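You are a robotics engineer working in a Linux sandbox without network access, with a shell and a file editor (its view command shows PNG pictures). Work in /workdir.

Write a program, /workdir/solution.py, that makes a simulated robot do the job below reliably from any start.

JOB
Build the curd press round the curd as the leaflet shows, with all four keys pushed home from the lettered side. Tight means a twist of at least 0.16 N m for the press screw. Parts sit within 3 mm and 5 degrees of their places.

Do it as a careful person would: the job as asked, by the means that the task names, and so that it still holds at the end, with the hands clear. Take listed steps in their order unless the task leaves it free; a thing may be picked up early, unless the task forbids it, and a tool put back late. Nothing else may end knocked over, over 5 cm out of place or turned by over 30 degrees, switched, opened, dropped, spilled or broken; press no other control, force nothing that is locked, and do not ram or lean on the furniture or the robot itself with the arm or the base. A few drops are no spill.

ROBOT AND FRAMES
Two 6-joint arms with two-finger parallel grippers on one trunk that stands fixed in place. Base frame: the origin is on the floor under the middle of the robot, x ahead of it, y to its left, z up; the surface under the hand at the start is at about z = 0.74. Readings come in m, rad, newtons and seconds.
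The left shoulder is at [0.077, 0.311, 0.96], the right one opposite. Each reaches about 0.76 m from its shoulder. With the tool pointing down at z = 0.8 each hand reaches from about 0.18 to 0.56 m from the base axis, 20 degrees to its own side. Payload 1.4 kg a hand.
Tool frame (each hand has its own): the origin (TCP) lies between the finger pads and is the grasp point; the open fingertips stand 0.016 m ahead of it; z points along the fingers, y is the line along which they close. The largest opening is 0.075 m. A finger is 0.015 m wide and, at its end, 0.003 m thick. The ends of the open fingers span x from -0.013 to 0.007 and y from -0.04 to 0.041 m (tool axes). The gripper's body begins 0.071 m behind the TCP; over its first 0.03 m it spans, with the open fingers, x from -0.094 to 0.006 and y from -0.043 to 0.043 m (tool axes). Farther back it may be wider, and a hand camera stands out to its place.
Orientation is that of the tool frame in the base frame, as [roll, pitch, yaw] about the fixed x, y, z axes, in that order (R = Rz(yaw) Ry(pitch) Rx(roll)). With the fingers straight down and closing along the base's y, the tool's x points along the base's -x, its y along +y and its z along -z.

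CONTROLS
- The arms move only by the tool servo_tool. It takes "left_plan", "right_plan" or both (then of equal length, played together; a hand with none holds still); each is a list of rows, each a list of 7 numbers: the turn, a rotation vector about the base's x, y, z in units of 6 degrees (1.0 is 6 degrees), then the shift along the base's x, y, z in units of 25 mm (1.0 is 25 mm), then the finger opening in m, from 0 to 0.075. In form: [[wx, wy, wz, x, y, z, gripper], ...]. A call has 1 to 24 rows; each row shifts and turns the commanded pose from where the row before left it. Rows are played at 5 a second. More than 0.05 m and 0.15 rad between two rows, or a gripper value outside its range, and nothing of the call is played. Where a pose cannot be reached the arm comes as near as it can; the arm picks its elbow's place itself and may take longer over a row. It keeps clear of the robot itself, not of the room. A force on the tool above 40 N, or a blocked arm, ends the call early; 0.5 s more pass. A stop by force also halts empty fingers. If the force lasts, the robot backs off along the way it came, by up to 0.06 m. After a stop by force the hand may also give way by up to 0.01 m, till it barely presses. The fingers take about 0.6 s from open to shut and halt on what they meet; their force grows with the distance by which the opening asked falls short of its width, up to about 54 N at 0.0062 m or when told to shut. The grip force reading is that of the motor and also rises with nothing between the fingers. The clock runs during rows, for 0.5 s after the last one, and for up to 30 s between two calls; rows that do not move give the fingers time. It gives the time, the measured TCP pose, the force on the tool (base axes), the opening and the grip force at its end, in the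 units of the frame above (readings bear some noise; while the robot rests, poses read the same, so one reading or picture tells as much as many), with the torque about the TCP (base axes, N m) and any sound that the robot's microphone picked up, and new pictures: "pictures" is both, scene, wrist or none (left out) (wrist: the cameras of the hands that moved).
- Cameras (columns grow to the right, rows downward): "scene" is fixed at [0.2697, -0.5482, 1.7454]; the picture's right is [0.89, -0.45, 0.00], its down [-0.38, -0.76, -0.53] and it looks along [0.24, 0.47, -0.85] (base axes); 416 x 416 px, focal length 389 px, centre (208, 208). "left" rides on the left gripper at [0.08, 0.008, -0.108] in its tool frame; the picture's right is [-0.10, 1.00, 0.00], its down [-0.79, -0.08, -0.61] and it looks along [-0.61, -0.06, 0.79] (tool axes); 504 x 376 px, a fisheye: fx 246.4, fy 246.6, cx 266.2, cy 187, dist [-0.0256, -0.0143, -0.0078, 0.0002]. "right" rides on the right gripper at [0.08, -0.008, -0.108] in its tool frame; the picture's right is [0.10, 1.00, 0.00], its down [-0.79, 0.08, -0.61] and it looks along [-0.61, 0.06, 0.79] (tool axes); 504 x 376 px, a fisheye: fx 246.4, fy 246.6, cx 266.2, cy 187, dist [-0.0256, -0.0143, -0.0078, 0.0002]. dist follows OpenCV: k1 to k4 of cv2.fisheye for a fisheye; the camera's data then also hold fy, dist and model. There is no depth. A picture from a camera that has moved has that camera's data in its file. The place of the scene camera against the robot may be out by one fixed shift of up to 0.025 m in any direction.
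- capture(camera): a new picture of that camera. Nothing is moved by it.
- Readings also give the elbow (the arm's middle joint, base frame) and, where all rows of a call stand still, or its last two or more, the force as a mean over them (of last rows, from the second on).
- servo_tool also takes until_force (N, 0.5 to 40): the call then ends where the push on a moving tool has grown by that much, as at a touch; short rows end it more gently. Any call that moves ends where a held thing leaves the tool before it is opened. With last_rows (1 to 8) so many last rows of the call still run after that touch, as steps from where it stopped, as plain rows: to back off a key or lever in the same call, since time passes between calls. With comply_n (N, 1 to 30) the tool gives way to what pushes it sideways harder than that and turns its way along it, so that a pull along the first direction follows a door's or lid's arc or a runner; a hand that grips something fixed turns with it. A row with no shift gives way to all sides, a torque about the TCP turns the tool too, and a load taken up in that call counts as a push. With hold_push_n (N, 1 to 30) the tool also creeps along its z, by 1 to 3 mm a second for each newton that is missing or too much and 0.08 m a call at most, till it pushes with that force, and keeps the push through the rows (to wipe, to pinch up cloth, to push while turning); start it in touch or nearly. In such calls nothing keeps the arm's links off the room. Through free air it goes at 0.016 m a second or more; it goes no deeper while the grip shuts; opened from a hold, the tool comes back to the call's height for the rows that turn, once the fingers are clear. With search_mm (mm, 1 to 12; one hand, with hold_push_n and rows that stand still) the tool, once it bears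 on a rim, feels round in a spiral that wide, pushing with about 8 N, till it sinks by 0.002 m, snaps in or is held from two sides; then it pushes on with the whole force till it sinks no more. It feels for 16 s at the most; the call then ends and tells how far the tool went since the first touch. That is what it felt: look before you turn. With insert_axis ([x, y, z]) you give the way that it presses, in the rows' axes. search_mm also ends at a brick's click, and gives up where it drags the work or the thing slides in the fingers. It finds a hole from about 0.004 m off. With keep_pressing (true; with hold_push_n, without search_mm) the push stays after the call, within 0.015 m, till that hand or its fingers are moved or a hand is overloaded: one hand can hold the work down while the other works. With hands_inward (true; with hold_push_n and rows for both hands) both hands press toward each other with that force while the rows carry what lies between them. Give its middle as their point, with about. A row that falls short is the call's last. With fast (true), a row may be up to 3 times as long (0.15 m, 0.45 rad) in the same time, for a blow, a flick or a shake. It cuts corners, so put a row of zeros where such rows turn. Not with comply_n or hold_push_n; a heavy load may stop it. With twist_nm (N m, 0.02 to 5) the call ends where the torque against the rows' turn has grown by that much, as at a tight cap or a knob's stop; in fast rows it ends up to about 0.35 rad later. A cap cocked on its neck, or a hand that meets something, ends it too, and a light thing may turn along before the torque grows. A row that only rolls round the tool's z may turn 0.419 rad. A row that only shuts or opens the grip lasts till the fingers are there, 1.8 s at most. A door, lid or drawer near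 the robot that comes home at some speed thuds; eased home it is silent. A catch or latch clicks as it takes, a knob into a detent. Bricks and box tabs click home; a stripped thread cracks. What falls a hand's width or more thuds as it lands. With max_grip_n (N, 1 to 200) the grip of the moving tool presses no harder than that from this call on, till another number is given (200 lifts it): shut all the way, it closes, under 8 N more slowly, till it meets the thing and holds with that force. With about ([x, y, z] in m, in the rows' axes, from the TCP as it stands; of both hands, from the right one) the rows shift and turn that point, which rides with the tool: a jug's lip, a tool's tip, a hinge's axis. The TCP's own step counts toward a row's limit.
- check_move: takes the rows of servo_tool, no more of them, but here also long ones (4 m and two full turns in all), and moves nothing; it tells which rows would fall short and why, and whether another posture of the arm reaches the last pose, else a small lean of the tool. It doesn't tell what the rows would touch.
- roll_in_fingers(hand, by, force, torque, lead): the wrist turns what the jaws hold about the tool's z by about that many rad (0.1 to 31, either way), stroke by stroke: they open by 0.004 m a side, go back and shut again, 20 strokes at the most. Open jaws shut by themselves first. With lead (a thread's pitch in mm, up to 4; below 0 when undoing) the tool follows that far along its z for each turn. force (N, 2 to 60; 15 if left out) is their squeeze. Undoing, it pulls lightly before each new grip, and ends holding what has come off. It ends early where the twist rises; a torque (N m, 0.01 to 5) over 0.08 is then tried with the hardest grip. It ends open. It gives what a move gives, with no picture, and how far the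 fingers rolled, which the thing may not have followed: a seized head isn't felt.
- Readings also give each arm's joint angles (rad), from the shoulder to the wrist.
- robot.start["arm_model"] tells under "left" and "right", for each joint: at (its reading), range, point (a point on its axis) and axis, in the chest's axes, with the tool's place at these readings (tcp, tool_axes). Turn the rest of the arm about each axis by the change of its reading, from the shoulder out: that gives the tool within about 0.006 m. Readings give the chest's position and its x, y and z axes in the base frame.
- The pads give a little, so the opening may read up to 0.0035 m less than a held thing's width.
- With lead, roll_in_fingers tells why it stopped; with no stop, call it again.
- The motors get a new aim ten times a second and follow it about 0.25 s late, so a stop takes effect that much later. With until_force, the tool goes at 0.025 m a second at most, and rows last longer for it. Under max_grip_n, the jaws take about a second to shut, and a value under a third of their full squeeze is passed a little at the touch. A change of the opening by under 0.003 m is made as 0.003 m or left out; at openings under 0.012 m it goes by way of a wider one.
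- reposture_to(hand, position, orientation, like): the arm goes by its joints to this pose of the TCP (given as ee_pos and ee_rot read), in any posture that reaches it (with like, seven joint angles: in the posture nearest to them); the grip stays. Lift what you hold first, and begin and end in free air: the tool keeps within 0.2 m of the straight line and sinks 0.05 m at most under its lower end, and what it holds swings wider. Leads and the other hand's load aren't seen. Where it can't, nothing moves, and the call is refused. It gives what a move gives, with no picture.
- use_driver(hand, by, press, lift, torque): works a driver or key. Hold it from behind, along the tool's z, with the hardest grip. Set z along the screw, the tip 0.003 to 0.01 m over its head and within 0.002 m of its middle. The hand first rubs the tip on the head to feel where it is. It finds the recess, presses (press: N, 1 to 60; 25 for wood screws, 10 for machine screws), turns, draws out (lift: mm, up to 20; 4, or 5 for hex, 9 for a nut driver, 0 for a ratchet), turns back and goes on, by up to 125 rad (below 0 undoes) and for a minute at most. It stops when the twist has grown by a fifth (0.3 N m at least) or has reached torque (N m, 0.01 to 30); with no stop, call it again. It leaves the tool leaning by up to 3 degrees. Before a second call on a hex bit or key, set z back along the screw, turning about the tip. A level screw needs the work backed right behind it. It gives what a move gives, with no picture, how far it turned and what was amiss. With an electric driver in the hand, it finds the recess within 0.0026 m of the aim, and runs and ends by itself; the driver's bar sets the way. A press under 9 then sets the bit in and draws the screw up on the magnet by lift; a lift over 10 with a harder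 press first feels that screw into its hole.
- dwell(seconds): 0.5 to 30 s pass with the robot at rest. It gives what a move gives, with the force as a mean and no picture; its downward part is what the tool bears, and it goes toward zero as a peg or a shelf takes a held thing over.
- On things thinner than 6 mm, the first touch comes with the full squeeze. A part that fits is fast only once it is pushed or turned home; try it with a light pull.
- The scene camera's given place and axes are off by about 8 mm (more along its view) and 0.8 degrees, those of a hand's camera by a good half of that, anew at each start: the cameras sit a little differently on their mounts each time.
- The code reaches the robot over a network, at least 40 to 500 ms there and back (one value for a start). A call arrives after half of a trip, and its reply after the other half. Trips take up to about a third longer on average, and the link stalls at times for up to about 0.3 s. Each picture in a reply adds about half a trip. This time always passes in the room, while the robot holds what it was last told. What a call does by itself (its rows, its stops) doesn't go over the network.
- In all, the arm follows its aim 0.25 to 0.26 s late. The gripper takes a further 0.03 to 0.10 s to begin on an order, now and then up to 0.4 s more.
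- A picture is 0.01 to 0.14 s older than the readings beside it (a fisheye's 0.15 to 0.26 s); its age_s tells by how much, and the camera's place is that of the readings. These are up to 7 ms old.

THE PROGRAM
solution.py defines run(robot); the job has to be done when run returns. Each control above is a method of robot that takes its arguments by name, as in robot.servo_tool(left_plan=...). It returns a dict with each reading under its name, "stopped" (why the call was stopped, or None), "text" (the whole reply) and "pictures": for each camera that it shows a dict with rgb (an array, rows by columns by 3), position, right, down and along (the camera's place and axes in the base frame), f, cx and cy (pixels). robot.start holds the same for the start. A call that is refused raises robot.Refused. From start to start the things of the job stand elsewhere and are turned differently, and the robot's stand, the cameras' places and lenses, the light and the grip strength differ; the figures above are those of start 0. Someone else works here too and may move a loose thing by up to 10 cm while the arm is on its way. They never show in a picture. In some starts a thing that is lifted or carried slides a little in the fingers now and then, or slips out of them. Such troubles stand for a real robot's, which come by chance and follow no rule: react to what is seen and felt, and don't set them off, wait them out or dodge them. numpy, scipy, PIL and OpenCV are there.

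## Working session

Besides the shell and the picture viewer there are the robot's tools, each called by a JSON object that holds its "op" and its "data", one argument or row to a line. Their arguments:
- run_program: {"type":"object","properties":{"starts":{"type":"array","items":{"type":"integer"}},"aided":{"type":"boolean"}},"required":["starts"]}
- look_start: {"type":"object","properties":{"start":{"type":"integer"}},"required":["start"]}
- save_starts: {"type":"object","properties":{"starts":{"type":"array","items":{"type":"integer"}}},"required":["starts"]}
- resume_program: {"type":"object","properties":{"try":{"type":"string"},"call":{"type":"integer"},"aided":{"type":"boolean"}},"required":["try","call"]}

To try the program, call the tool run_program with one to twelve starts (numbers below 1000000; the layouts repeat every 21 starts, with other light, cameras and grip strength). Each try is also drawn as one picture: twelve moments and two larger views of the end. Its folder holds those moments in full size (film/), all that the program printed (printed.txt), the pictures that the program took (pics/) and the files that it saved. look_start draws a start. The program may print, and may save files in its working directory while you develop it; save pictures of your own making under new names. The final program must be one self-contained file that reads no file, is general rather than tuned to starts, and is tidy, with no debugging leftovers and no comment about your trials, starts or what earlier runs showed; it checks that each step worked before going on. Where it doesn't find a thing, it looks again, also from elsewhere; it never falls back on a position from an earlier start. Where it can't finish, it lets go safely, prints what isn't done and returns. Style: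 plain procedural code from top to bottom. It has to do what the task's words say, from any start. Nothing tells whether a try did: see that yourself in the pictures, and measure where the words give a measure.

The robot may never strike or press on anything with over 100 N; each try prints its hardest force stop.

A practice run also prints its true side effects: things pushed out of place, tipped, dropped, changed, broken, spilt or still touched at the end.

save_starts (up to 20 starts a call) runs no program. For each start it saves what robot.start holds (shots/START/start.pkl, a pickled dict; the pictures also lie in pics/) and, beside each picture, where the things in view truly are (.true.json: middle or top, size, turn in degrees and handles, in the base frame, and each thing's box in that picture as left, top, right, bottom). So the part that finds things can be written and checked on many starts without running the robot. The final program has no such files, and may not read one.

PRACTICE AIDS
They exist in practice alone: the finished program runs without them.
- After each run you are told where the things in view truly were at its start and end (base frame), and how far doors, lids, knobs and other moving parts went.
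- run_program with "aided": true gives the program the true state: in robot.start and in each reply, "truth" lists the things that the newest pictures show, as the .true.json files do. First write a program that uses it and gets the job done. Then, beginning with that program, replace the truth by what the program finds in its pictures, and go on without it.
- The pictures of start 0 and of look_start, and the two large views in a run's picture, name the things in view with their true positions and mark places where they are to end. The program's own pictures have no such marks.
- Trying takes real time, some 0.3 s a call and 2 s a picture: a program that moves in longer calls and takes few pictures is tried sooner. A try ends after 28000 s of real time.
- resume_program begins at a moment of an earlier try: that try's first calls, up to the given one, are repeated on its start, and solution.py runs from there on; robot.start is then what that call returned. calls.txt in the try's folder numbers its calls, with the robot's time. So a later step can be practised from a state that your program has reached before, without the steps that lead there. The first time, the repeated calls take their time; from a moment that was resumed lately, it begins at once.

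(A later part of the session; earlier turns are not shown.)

```bash
cd /workdir; grep -n "=====.*tighten" runs/017_start4/log.txt; awk '/=====.*tighten/{f=1} f' runs/017_start4/log.txt | cut -c1-190 | (head -32; echo ...; tail -48); sed -n '553,560p' runs/017_start4/calls.txt | cut -c1-150
```

```text
763: 558 1143.9 ===== 18 tighten
 558 1143.9 ===== 18 tighten
 558 1143.9 CHECKPOINT tighten
 559 1151.5 move r at [ 292. -451. 1003.] len 465 err [ 1.8 -0.8  3.2] w 65.3
 561 1159.0 move l at [421.   2. 991.] len 163 err [1.  0.6 0.2] w 40.0
 562 1162.3 move r at [ 431. -130.  912.] len 360 err [-0.5  1.6  0.9] w 74.9
 563 1162.3 look l base 0.86/282/1 d0.4,0.2 | screw 0.63/271/10 d0.8,0.6 | screw 0.64/271/4 d0.2,0.3 T [  0.1  -1.3 135.5] est [  0.8   0.1 135. ] tilt 0 yaw 94.0
 564 1162.3 look r base 0.86/578/0 d0.2,0.1 | screw 0.68/234/2 d0.2,0.3 | screw 0.69/234/1 d0.1,0.2 T [  0.1  -1.3 135.5] est [  0.7   0.1 135.2] tilt 0 yaw 94.0
 565 1169.0 move l at [421.   1. 955.] len 36 err [ 0.1  0.3 -1.1] w 40.0
 567 1176.2 roll -7 195 194.7 True w 16.6 twist 0.003 ft [-0.02, 0.05, 0.04] lag [  5. -17.  19. -18.   5.  -6.]
 568 1177.6 roll 195 180 179.9 True w 16.6 twist -0.013 ft [0.04, 0.04, -0.04] lag [ -6.   8.   3.  -6. -10.   4.]
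 570 1184.2 roll 180 0 0.2 True w 74.6 twist -0.056 ft [0.03, 0.03, 0.04] lag [ 7. -8.  5. -6.  5. 10.]
 571 1184.2 look l base 0.96/291/1 d0.4,0.0 | screw 0.69/313/0 d0.2,1.8 | screw 0.69/314/0 d0.1,0.0 T [ -0.2  -0.4 134.5] est [  0.7  -0.  133.4] tilt 0 yaw -96.0
 572 1184.2 look r base 0.86/581/1 d0.4,0.1 | screw 0.67/184/2 d0.7,0.1 | screw 0.67/184/1 d0.1,0.1 T [ -0.2  -0.4 134.5] est [  0.5  -0.1 134.1] tilt 0 yaw -96.0
 573 1193.5 STOPPED stopped in row 18 (left hand): the held thing left the tool; the commanded pose is now the measured one
 574 1198.4 roll 0 195 194.7 True w 17.0 twist 0.045 ft [-0.05, 0.11, 0.07] lag [  4. -12.   6.  -6.   2.  -8.]
 575 1199.9 roll 195 180 180.0 True w 16.6 twist -0.031 ft [0.08, 0.07, -0.07] lag [ -6.  11.  -5.  -1. -11.   6.]
 577 1206.5 roll 180 0 0.2 True w 74.9 twist -0.044 ft [0.03, 0.04, -0.04] lag [  5. -13.   9.  -7.  -0.   8.]
 578 1206.5 look l base 0.95/290/2 d0.5,0.1 | screw 0.69/316/0 d0.4,1.4 | screw 0.69/316/0 d0.1,0.0 T [ -0.2  -0.4 133.5] est [  0.5  -0.1 132.6] tilt 0 yaw 85.0
 579 1206.5 look r base 0.86/582/3 d0.1,0.0 | screw 0.63/183/2 d0.5,0.1 | screw 0.64/183/1 d0.1,0.1 T [ -0.2  -0.4 133.5] est [  0.3  -0.2 133.2] tilt 0 yaw 85.0
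 580 1216.0 STOPPED stopped in row 17 (left hand): the held thing left the tool; the commanded pose is now the measured one
 581 1222.1 roll 0 195 193.9 True w 16.0 twist 0.056 ft [0.12, 0.9, 0.05] lag [ 11. -10.  14. -26.  34. -14.]
 582 1223.6 roll 194 179 178.9 True w 15.4 twist -0.089 ft [0.19, 0.49, -0.04] lag [ -2.   8.   5. -26.   4.   7.]
 584 1230.4 roll 179 0 -0.1 True w 74.9 twist 0.011 ft [0.02, 0.02, -0.04] lag [ 5. -5. -0.  1. -1.  2.]
 585 1230.4 look l base 0.93/319/2 d0.2,0.0 | screw 0.69/314/0 d0.1,1.3 | screw 0.69/313/0 d0.1,0.1 T [  1.   -1.1 133.5] est [  0.4  -0.1 131. ] tilt 0 yaw -94.0
 586 1230.4 look r base 0.85/582/2 d0.1,0.0 | screw 0.66/179/5 d0.7,0.1 | screw 0.66/179/2 d0.2,0.1 T [  1.   -1.1 133.5] est [  0.5  -0.1 132. ] tilt 0 yaw -94.0
 587 1236.4 STOPPED stopped in row 6 (left hand): the held thing left the tool; the commanded pose is now the measured one
 588 1243.9 roll 0 195 195.1 True w 16.0 twist -0.162 ft [0.09, 0.82, 0.1] lag [ 13.  -9.  12. -26.  41.   9.]
 589 1245.1 roll 195 180 181.1 True w 15.4 twist -0.302 ft [0.12, 0.43, -0.05] lag [  4.   9.   5. -22.  22.  30.]
 591 1251.9 roll 181 0 1.1 True w 74.9 twist -0.192 ft [0.01, 0.05, 0.05] lag [  3. -10.  -1.  10.  -6.  20.]
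 592 1251.9 look l base 0.94/306/1 d0.1,0.0 | screw 0.66/317/0 d0.2,1.8 | screw 0.66/317/0 d0.1,0.0 T [ -0.2  -0.4 132.5] est [  0.4  -0.2 130.3] tilt 0 yaw 84.0
 593 1251.9 look r base 0.86/584/2 d0.1,0.0 | screw 0.66/181/3 d0.8,0.1 | screw 0.67/180/1 d0.2,0.1 T [ -0.2  -0.4 132.5] est [  0.3  -0.2 131.3] tilt 0 yaw 84.0
 594 1260.5 STOPPED stopped in row 16 (left hand): the held thing left the tool; the commanded pose is now the measured one
...
ag [ -2.   2.  -2.  -0.   8. -11.]
 637 1383.4 roll 20 40 39.3 True w 17.3 twist 0.043 ft [0.03, 0.27, 0.01] lag [  7.   1.   4. -11.  12.  -6.]
 638 1384.9 roll 39 59 58.8 True w 17.0 twist 0.086 ft [0.02, 0.05, 0.03] lag [  3.   9.  -8.  -3.  -3. -11.]
 639 1386.4 roll 59 79 78.8 True w 16.3 twist 0.03 ft [0.05, 0.01, 0.02] lag [  3.  -0.   9. -17.  -4.  -3.]
 640 1388.3 STOPPED stopped in row 4 (left hand): the held thing left the tool; the commanded pose is now the measured one
 641 1389.4 roll 79 99 98.7 True w 16.0 twist 0.015 ft [0.02, -0.09, 0.03] lag [ -4. -17.  19. -22.  -7.  -1.]
 642 1390.9 roll 99 119 118.5 True w 15.7 twist 0.024 ft [-0.02, -0.02, 0.02] lag [  4. -13.  14. -17.   3.  -6.]
 643 1392.4 roll 119 139 138.1 True w 16.0 twist 0.085 ft [-0.04, 0.0, 0.1] lag [  3. -10.   6.  -8.  -1. -12.]
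 644 1393.9 roll 138 158 157.7 True w 16.0 twist 0.073 ft [-0.01, 0.09, 0.08] lag [  2. -10.   7.  -9.  -2. -11.]
 645 1395.4 roll 158 178 177.6 True w 16.6 twist 0.03 ft [0.0, 0.12, 0.03] lag [ 3. -2. -8.  3.  3. -5.]
 646 1396.9 roll 178 195 194.4 True w 16.6 twist 0.074 ft [0.02, 0.15, 0.06] lag [  4. -12.  11. -11.   4. -12.]
 647 1398.4 roll 194 179 180.1 True w 16.6 twist -0.075 ft [0.12, 0.05, -0.08] lag [ -7.  14.  -9.   2. -10.  11.]
 649 1405.1 roll 180 0 0.3 True w 74.9 twist -0.054 ft [0.03, 0.02, -0.02] lag [  5. -14.  12.  -8.   3.  10.]
 650 1405.1 look l base 0.93/311/1 d0.3,0.0 | screw 0.67/311/2 d0.3,1.9 | screw 0.67/310/1 d0.2,0.2 T [ -0.2  -0.4 125.5] est [  0.1   0.3 122.8] tilt 0 yaw -95.0
 651 1405.1 look r base 0.86/579/1 d0.0,0.0 | screw 0.64/163/6 d1.0,0.3 | screw 0.65/163/2 d0.3,0.2 T [ -0.2  -0.4 125.5] est [ -0.1   0.3 124. ] tilt 0 yaw -95.0
 652 1411.7 roll 0 20 19.4 True w 17.3 twist 0.141 ft [-0.08, 0.14, 0.07] lag [ -0.   3.  -4.  -2.  15. -17.]
 653 1413.2 roll 19 39 38.8 True w 17.3 twist 0.063 ft [-0.04, 0.12, 0.05] lag [  6.  -1.   3. -10.  14.  -8.]
 654 1414.7 roll 39 59 58.4 True w 17.0 twist 0.084 ft [0.15, 0.16, 0.02] lag [  5.  -2.  11. -21.   3.  -9.]
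 655 1416.4 STOPPED stopped in row 4 (left hand): the held thing left the tool; the commanded pose is now the measured one
 656 1417.6 STOPPED stopped in row 2 (left hand): the torque grew by the amount asked; the commanded pose is now the measured one
 656 1417.6 roll 58 78 78.3 False w 14.1 twist -0.002 ft [0.55, 0.2, -0.01] lag [-2.  0.  0.  0.  0.  0.]
 657 1418.9 roll 78 63 64.6 True w 14.4 twist -0.103 ft [0.98, -0.16, -0.07] lag [ -6.   2.   2. -23. -53.  24.]
 658 1420.6 roll 65 65 64.1 True w 40.6 twist 0.019 ft [0.1, -0.08, -0.02] lag [ 2.  6. -1. -2.  0.  1.]
 659 1420.6 look l base 0.93/336/1 d0.6,0.1 | screw 0.51/299/1 d0.2,3.7 | screw 0.52/299/0 d0.1,0.1 T [ -0.2  -0.3 124.5] est [ -0.1   0.  123.3] tilt 0 yaw -160.0
 660 1420.6 look r base 0.86/590/1 d0.0,0.0 | screw 0.61/183/5 d0.5,0.5 | screw 0.62/182/2 d0.1,0.2 T [ -0.2  -0.3 124.5] est [ -0.4   0.2 123.8] tilt 0 yaw -160.0
 661 1425.8 move l at [424.   2. 975.] len 30 err [1.2 0.2 0.5] w 40.6
 662 1429.7 move l at [ 289.  448. 1000.] len 469 err [-1.1 -2.   0.4] w 40.6
 663 1432.9 move r at [ 290. -450. 1004.] len 362 err [ 0.5 -0.   3.5] w 74.9
553 1136.9 s capture
554 1138.8 s capture
555 1141.8 s servo_tool
556 1143.9 s servo_tool
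557 1144.1 s capture
558 1145.6 s capture
559 1151.5 s servo_tool
560 1155.3 s servo_tool
```

```bash
cd /workdir; cat src/a_geom.py src/h_room.py; cat src/e_hand.py
```

```text
"""Builds the curd press of the leaflet round the curd.

Every part is found by fitting its edges in the pictures of the hand cameras. One Kalman filter holds
the poses of the parts and the errors of the arms, so that each part is put in its place relative to
what it has to fit into. Poses are 4 x 4 matrices, in m and rad.
"""
import itertools
from types import SimpleNamespace

import cv2
import numpy as np
from scipy.optimize import linprog
from scipy.spatial.transform import Rotation

cv2.setNumThreads(1)

MM = 0.001
DEG = np.pi / 180
TABLE = 0.74
TRAY = 0.75
WIDE = 0.075
HANDS = ("left", "right")
SIDE = {"left": 1, "right": -1}
BOTH = (-1, 1)
X, Y, Z = np.eye(3)
DOWN = np.diag([-1.0, 1.0, -1.0])

job = SimpleNamespace()


class Trouble(Exception):
    """A step that did not work."""


# ---------------------------------------------------------------- poses (one, or arrays of them)

def round_axis(axis, angle):
    R = np.zeros(np.shape(angle) + (3, 3))
    i, j = (axis + 1) % 3, (axis + 2) % 3
    R[..., axis, axis] = 1
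    R[..., i, i] = R[..., j, j] = np.cos(angle)
    R[..., j, i] = np.sin(angle)
    R[..., i, j] = -R[..., j, i]
    return R


def rx(angle):
    return round_axis(0, angle)


def ry(angle):
    return round_axis(1, angle)


def rz(angle):
    return round_axis(2, angle)


def turn(vector):
    return Rotation.from_rotvec(vector).as_matrix()


def turn_of(R):
    return Rotation.from_matrix(R).as_rotvec()


def frame(p=(0, 0, 0), R=np.eye(3)):
    T = np.zeros(np.broadcast_shapes(np.shape(p)[:-1], np.shape(R)[:-2]) + (4, 4))
    T[..., :3, :3], T[..., :3, 3], T[..., 3, 3] = R, p, 1
    return T


def inv(T):
    R = np.swapaxes(T[..., :3, :3], -1, -2)
    return frame(-(R @ T[..., :3, 3:])[..., 0], R)


def carry(T, points):
    points = np.asarray(points, float)
    return points @ np.swapaxes(T[..., :3, :3], -1, -2) + (T[..., :3, 3] if points.ndim == 1 else T[..., None, :3, 3])


def shifted(T, by):
    return frame(T[..., :3, 3] + by, T[..., :3, :3])


def nudged(T, six):
    """T turned about its own origin by the first three of six and shifted by the rest, in the outer axes."""
    return frame(T[..., :3, 3] + six[..., 3:], turn(six[..., :3]) @ T[..., :3, :3])


def gap(A, B):
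    """The nudge that takes A to B."""
    return np.concatenate([turn_of(B[..., :3, :3] @ np.swapaxes(A[..., :3, :3], -1, -2)), B[..., :3, 3] - A[..., :3, 3]], -1)


def between(A, B, count):
    return nudged(A, np.linspace(0, 1, count)[:, None] * gap(A, B))


def pivot(point, vector):
    """The motion that turns by a rotation vector about a point."""
    return frame(point, turn(vector)) @ frame(-np.asarray(point, float))


def yaw_of(T):
    return np.arctan2(T[1, 0], T[0, 0])


def wrap(angle, period=2 * np.pi):
    return (angle + period / 2) % period - period / 2


def norm(v):
    return np.linalg.norm(v, axis=-1)


def unit(v):
    return v / (norm(v)[..., None] + 1e-12)


def aim(yaw, lean=0.0, roll=0.0):
    """Tool orientation, from degrees: fingers down, leaning by lean toward the direction yaw, then rolled."""
    return rz(yaw * DEG) @ ry(-lean * DEG) @ rz(roll * DEG) @ DOWN


# ---------------------------------------------------------------- the arms' kinematics

JOINT_LOW = np.array([-2.58, -1.53, 0.24, -1.536, 0.035, -2.059])
JOINT_HIGH = np.array([3.01, 2.05, 3.05, 1.536, 3.107, 2.059])
JOINT_FLEX = np.array([0.13, 0.13, 0.13, 0.067, 0.067, 0.067])
JOINT_STIFFNESS = np.array([80, 80, 80, 10, 10, 10]) / (1 + JOINT_FLEX)
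JOINT_BACKLASH = np.array([1.6, 0, 0, 0, 0.5, 0]) * 1e-3
JOINT_STICKING = np.array([4.2, 6.0, 1.8, 2.1, 4.9, 3.0]) * 1e-3
UPPER_ARM = np.array([0, 0, 0.264])
FOREARM = np.array([0.245, 0, 0.06])
WRIST = 0.074
WRIST_TO_TCP = np.array([0.044, 0, 0.1663])


def chain(side, q):
    """The joints' axes and points on them, and the tool's pose, all from the shoulder."""
    R = rz(-side * q[..., 0])
    p = 0.02 * R[..., 0]
    axes, points = [-side * R[..., 2]], [0 * p]
    for angle, link in ((q[..., 1], UPPER_ARM), (q[..., 2] - np.pi / 2, FOREARM), (q[..., 3] - np.pi / 2, -WRIST * Z)):
        axes.append(R[..., 1])
        points.append(p)
        R = R @ ry(angle)
        p = p + R @ link
    axes.append(side * R[..., 0])
    R = R @ rx(side * (q[..., 4] - np.pi / 2))
    axes.append(side * R[..., 2])
    R = R @ rz(side * q[..., 5]) @ DOWN
    return np.stack(axes, -2), np.stack(points + [p, p], -2), frame(p + R @ WRIST_TO_TCP, R)


def joints_for(side, T):
    """Joint angles for a tool pose given from the shoulder; NaN where the arm is too short."""
    w = T[..., :3, 3] - T[..., :3, :3] @ WRIST_TO_TCP
    heading = np.arctan2(w[..., 1], w[..., 0])
    M = rz(-heading) @ T[..., :3, :3] @ DOWN
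    pitch = np.arctan2(M[..., 0, 2], M[..., 2, 2])
    x, z = np.hypot(w[..., 0], w[..., 1]) - 0.02 + WRIST * np.sin(pitch), w[..., 2] + WRIST * np.cos(pitch)
    a, b = norm(UPPER_ARM), norm(FOREARM)
    cosine = (x * x + z * z - a * a - b * b) / (2 * a * b)
    bend = np.arccos(np.where(np.abs(cosine) < 1, cosine, np.nan))
    lift = np.arctan2(x, z) - np.arctan2(b * np.sin(bend), a + b * cosine)
    elbow = bend + np.arctan2(FOREARM[2], FOREARM[0])
    return np.stack([-side * heading, lift, elbow, pitch - lift - elbow + np.pi,
                     np.pi / 2 - side * np.arcsin(np.clip(M[..., 1, 2], -1, 1)), side * np.arctan2(M[..., 1, 0], M[..., 1, 1])], -1)


def leeway(q):
    """How far the nearest joint is from its limit, or the arm from being stretched; below 0 out of reach."""
    free = np.minimum(np.minimum(q - JOINT_LOW, JOINT_HIGH - q).min(-1), 0.5 * (q[..., 2] - 0.4))
    return np.nan_to_num(np.minimum(free, 1.25 - np.abs(q[..., 4] - np.pi / 2)), nan=-1.0)


def nominal_mount(side):
    along = unit(np.array([-0.61, -0.061 * side, 0.79]))
    right = np.array([-0.1 * side, 1, 0])
    right = unit(right - along * (right @ along))
    return frame([0.08, 0.008 * side, -0.108], np.column_stack([right, np.cross(along, right), along]))


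# ---------------------------------------------------------------- room to move

def solid(*blocks):
    return SimpleNamespace(boxes=np.array(blocks), low=np.min(blocks, (0, 1)), high=np.max(blocks, (0, 1)))


TRUNK = solid(block(280, 860, 800, 865, x=28), block(70, 70, 860, 1500, x=-30))
BEYOND_REACH = solid(*[block(400, 800, 740, top, x=near + 200, y=y) for near, top, y in ((690, 785, -400), (710, 835, -400), (740, 1000, -400), (760, 1000, 400))])
LINK = solid(block(300, 80, -40, 75, x=125))


def gripper_solid(opening):
    reach = opening / MM / 2
    return solid(*[block(8 - back, thick, top, bottom, x=(8 + back) / 2, y=s * (reach + thick / 2)) for s in BOTH
                   for back, thick, top, bottom in ((-16, 4, 2, 16), (-30, 7, -14, 2), (-50, 15, -35, -14), (-78, 24, -60, -35))],
                 block(106, 100, -101, -60, x=-41), block(76, 76, -275, -101, x=-44), block(115, 40, -150, -100, x=48))


def gripper_balls(opening):
    """Balls, as x, y, z and radius in the tool's frame, that cover the gripper."""
    balls = [(x, s * (opening / MM / 2 + r), z, r) for s in BOTH
             for z, back, r in ((15.3, -8, 1.5), (8, -13, 2), (0, -20, 2.6), (-10, -28, 3.2), (-22, -38, 5), (-36, -54, 8), (-50, -70, 11.5))
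             for x in np.linspace(back + r, 9 - r, 4)]
    balls += [(x, y, -76, 20) for x in (-78, -53, -28, -3) for y in (-34, 0, 34)]
    balls += [(-44, 0, -110, 48), (-44, 0, -160, 48), (87, 0, -117, 28), (55, 0, -128, 18), (25, 0, -135, 18)]
    return np.array(balls) * MM


def posture(arm, T):
    """The joint readings at which the tool truly is at T."""
    return joints_for(arm.side, inv(pose_of(arm.parent)) @ T) - true_joints(arm, 0)


def tool_at(arm, q):
    return pose_of(arm.parent) @ chain(arm.side, true_joints(arm, q))[2]


def arm_solids(arm, q, opening):
    axes, points, T = chain(arm.side, true_joints(arm, q))
    shoulder = pose_of(arm.parent)
    links = [(unit(b - a), a) for a, b in zip(points[1:3], points[2:4])]
    return [(gripper_solid(opening), shoulder @ T)] + [
        (LINK, shoulder @ frame(start, np.column_stack([way, axes[1], np.cross(way, axes[1])]))) for way, start in links]


def other_arm(arm):
    return job.arms[arm is job.arms[0]]


def obstacles(*but):
    """The shapes and poses of all that the arms have to keep clear of, besides each other; a lost thing counts where it last was."""
    things = [(thing.form, pose_of(thing)) for thing in known_things() if thing not in but]
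    cleats = [(solid(*CLEATS[hand]), tray.local) for hand, tray in zip(HANDS, job.trays) if tray.local is not None]
    return things + cleats + [(TRUNK, np.eye(4)), (BEYOND_REACH, np.eye(4))]


def box_distance(points, low, high):
    beyond = np.maximum(low.astype(np.float32) - points, points - high.astype(np.float32))
    outside = np.maximum(beyond, 0)
    return np.sqrt(np.einsum("ij,ij->i", outside, outside)) + np.minimum(np.maximum(np.maximum(beyond[:, 0], beyond[:, 1]), beyond[:, 2]), 0)


def clearance(centres, radii, solids, far=50 * MM, floor=TABLE):
    """For each set of balls, the least distance to the table and the solids, up to far."""
    flat = centres.reshape(-1, 3).astype(np.float32)
    radii = np.broadcast_to(radii, centres.shape[:-1]).ravel().astype(np.float32)
    room = np.minimum(flat[:, 2] - floor - radii, far)
    for form, T in solids:
        corners = carry(T, corners_of([np.array([form.low, form.high])])[0])
        near = np.arange(len(flat))
        for axis in (2, 1, 0):
            near = near[np.abs(flat[near, axis] - corners[:, axis].mean()) < np.ptp(corners[:, axis]) / 2 + radii[near] + far]
        local = carry(inv(T), flat[near]).astype(np.float32)
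        for box in form.boxes if len(near) else ():
            room[near] = np.minimum(room[near], box_distance(local, *box) - radii[near])
    return room.reshape(centres.shape[:-1]).min(-1, initial=far)


def arm_room(arm, q, opening, solids, load=(), floor=TABLE):
    """The clearance of an arm at each of the postures q; load are points that ride with the tool."""
    _, points, T = chain(arm.side, true_joints(arm, q))
    balls = np.vstack([gripper_balls(opening), np.pad(np.reshape(load, (-1, 3)), ((0, 0), (0, 1)))])
    links = [points[..., 2, :] + share * (points[..., 3, :] - points[..., 2, :]) for share in (0, 0.25, 0.5, 0.75, 1)]
    centres = np.concatenate([carry(T, balls[:, :3]), np.stack(links, -2)], -2)
    return clearance(carry(pose_of(arm.parent), centres), np.r_[balls[:, 3], [55 * MM] * 5], solids, floor=floor)


def load_of(arm):
    if arm.held is None:
        return ()
    return carry(arm.held.local, arm.held.form.points[::max(1, len(arm.held.form.points) // 150)])


def raised(arm, q, height, inward):
    """A posture with the tool higher up and nearer the shoulder, leaning outward as far as that takes."""
    T = tool_at(arm, q)
    across = unit(np.cross(T[:3, 3] - pose_of(arm.parent)[:3, 3], Z))
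    options = posture(arm, nudged(T, np.array([[*across * lean, *(np.cross(across, Z) * inward + height * Z)] for lean in np.arange(0, 1, 0.1)])))
    possible = (leeway(options) > min(0.05, leeway(q)) - 1e-6) & (np.abs(options - q).max(1) < 1.5)
    return options[possible.argmax()] if possible.any() else q - [0, height / 0.4, 0, 0, 0, 0]


def arch(start, over_start, over_goal, goal):
    t = np.linspace(0, 1, 16 + int(np.abs(goal - start) @ [25, 25, 20, 10, 10, 8]))[:, None]
    s = 1 - t
    return s ** 5 * start + (5 * s ** 4 * t + 10 * s ** 3 * t ** 2) * over_start + (10 * s ** 2 * t ** 3 + 5 * s * t ** 4) * over_goal + t ** 5 * goal


def route(arm, goal, opening):
    """Postures that lead clear of everything to the posture goal, arching as high as needed; None if there are none."""
    other, load, ends = other_arm(arm), load_of(arm), np.array([arm.q, goal])
    hazards = [(obstacles(arm.held), 20 * MM), (arm_solids(other, other.q, other.width), 30 * MM)]
    rooms = [arm_room(arm, ends, opening, solids, load) for solids, _ in hazards]
    lifts = np.array([(0, 0), (30, 0), (60, 0), (100, 0), (70, 60), (150, 0), (140, 100), (220, 0), (200, 160)]) * MM
    overs = [[raised(arm, q, *lift) for lift in lifts] for q in ends]
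    best = -7 * MM, None
    for i, j in sorted(itertools.product(range(len(lifts)), repeat=2), key=lambda pair: pair[0] ** 2 + pair[1] ** 2):
        path = arch(arm.q, overs[0][i], overs[1][j], goal)
        if leeway(path).min() < min(0.03, leeway(ends).min()) - 0.01:
            continue
        away = norm(tool_at(arm, path)[:, None, :3, 3] - tool_at(arm, ends)[:, :3, 3])
        spare = min((arm_room(arm, path, opening, solids, load) - np.minimum(wanted, (room - 1 * MM + 0.15 * away).min(1))).min()
                    for (solids, wanted), room in zip(hazards, rooms))
        best = max(best, (spare, path), key=lambda pair: pair[0])
        if spare >= -1e-6:
            break
    return best[1]


# ---------------------------------------------------------------- the gripper in its own camera

FINGER_OUTLINES = np.array([
    [[-48, 1.0, -41], [-40.9, 1.7, -26.2], [-6.3, 0.1, 14.2], [7.5, 0.2, 16.3], [7.8, 2.0, 15.5], [8.0, 6.3, -12.7], [8.7, 23.2, -54.2], [8.3, 23.7, -62]],
    [[-46.7, 1.9, -32.4], [-28, 1.0, -10.3], [-9.7, 0.0, 11.8], [7.5, 0.2, 16.3], [7.8, 2.0, 15.5], [8.1, 6.7, -12.9], [8.1, 22.3, -50.1], [5.1, 24.4, -64.8]]])


def finger_outlines(arm):
    """The two fingers' outlines, as their camera sees them, in mm in the tool's frame."""
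    return [(line + [0, arm.width / MM / 2, 0]) * [1, s * arm.side, 1] for line, s in zip(FINGER_OUTLINES, BOTH)]


def mask_gripper(view, arm):
    def trace(line):
        points = np.concatenate([np.linspace(a, b, 5) for a, b in zip(line, line[1:])])
        return np.round(pixels(view, carry(inv(arm.camera.local), points * MM))).astype(np.int32)

    covered = np.zeros_like(view.clear)
    for line in finger_outlines(arm):
        cv2.fillPoly(covered, [trace(np.vstack([line, line[-1] - 15 * Z, line[0] - 15 * Z]))], 1)
    rail = trace(np.array([[6, y, -62] for y in (-200, -50, 0, 50, 200)]))
    cv2.fillPoly(covered, [np.vstack([rail, [[600, 500], [-100, 500]]]).astype(np.int32)], 1)
    view.clear[cv2.dilate(covered, cv2.getStructuringElement(cv2.MORPH_ELLIPSE, (7, 7))) > 0] = 0
```

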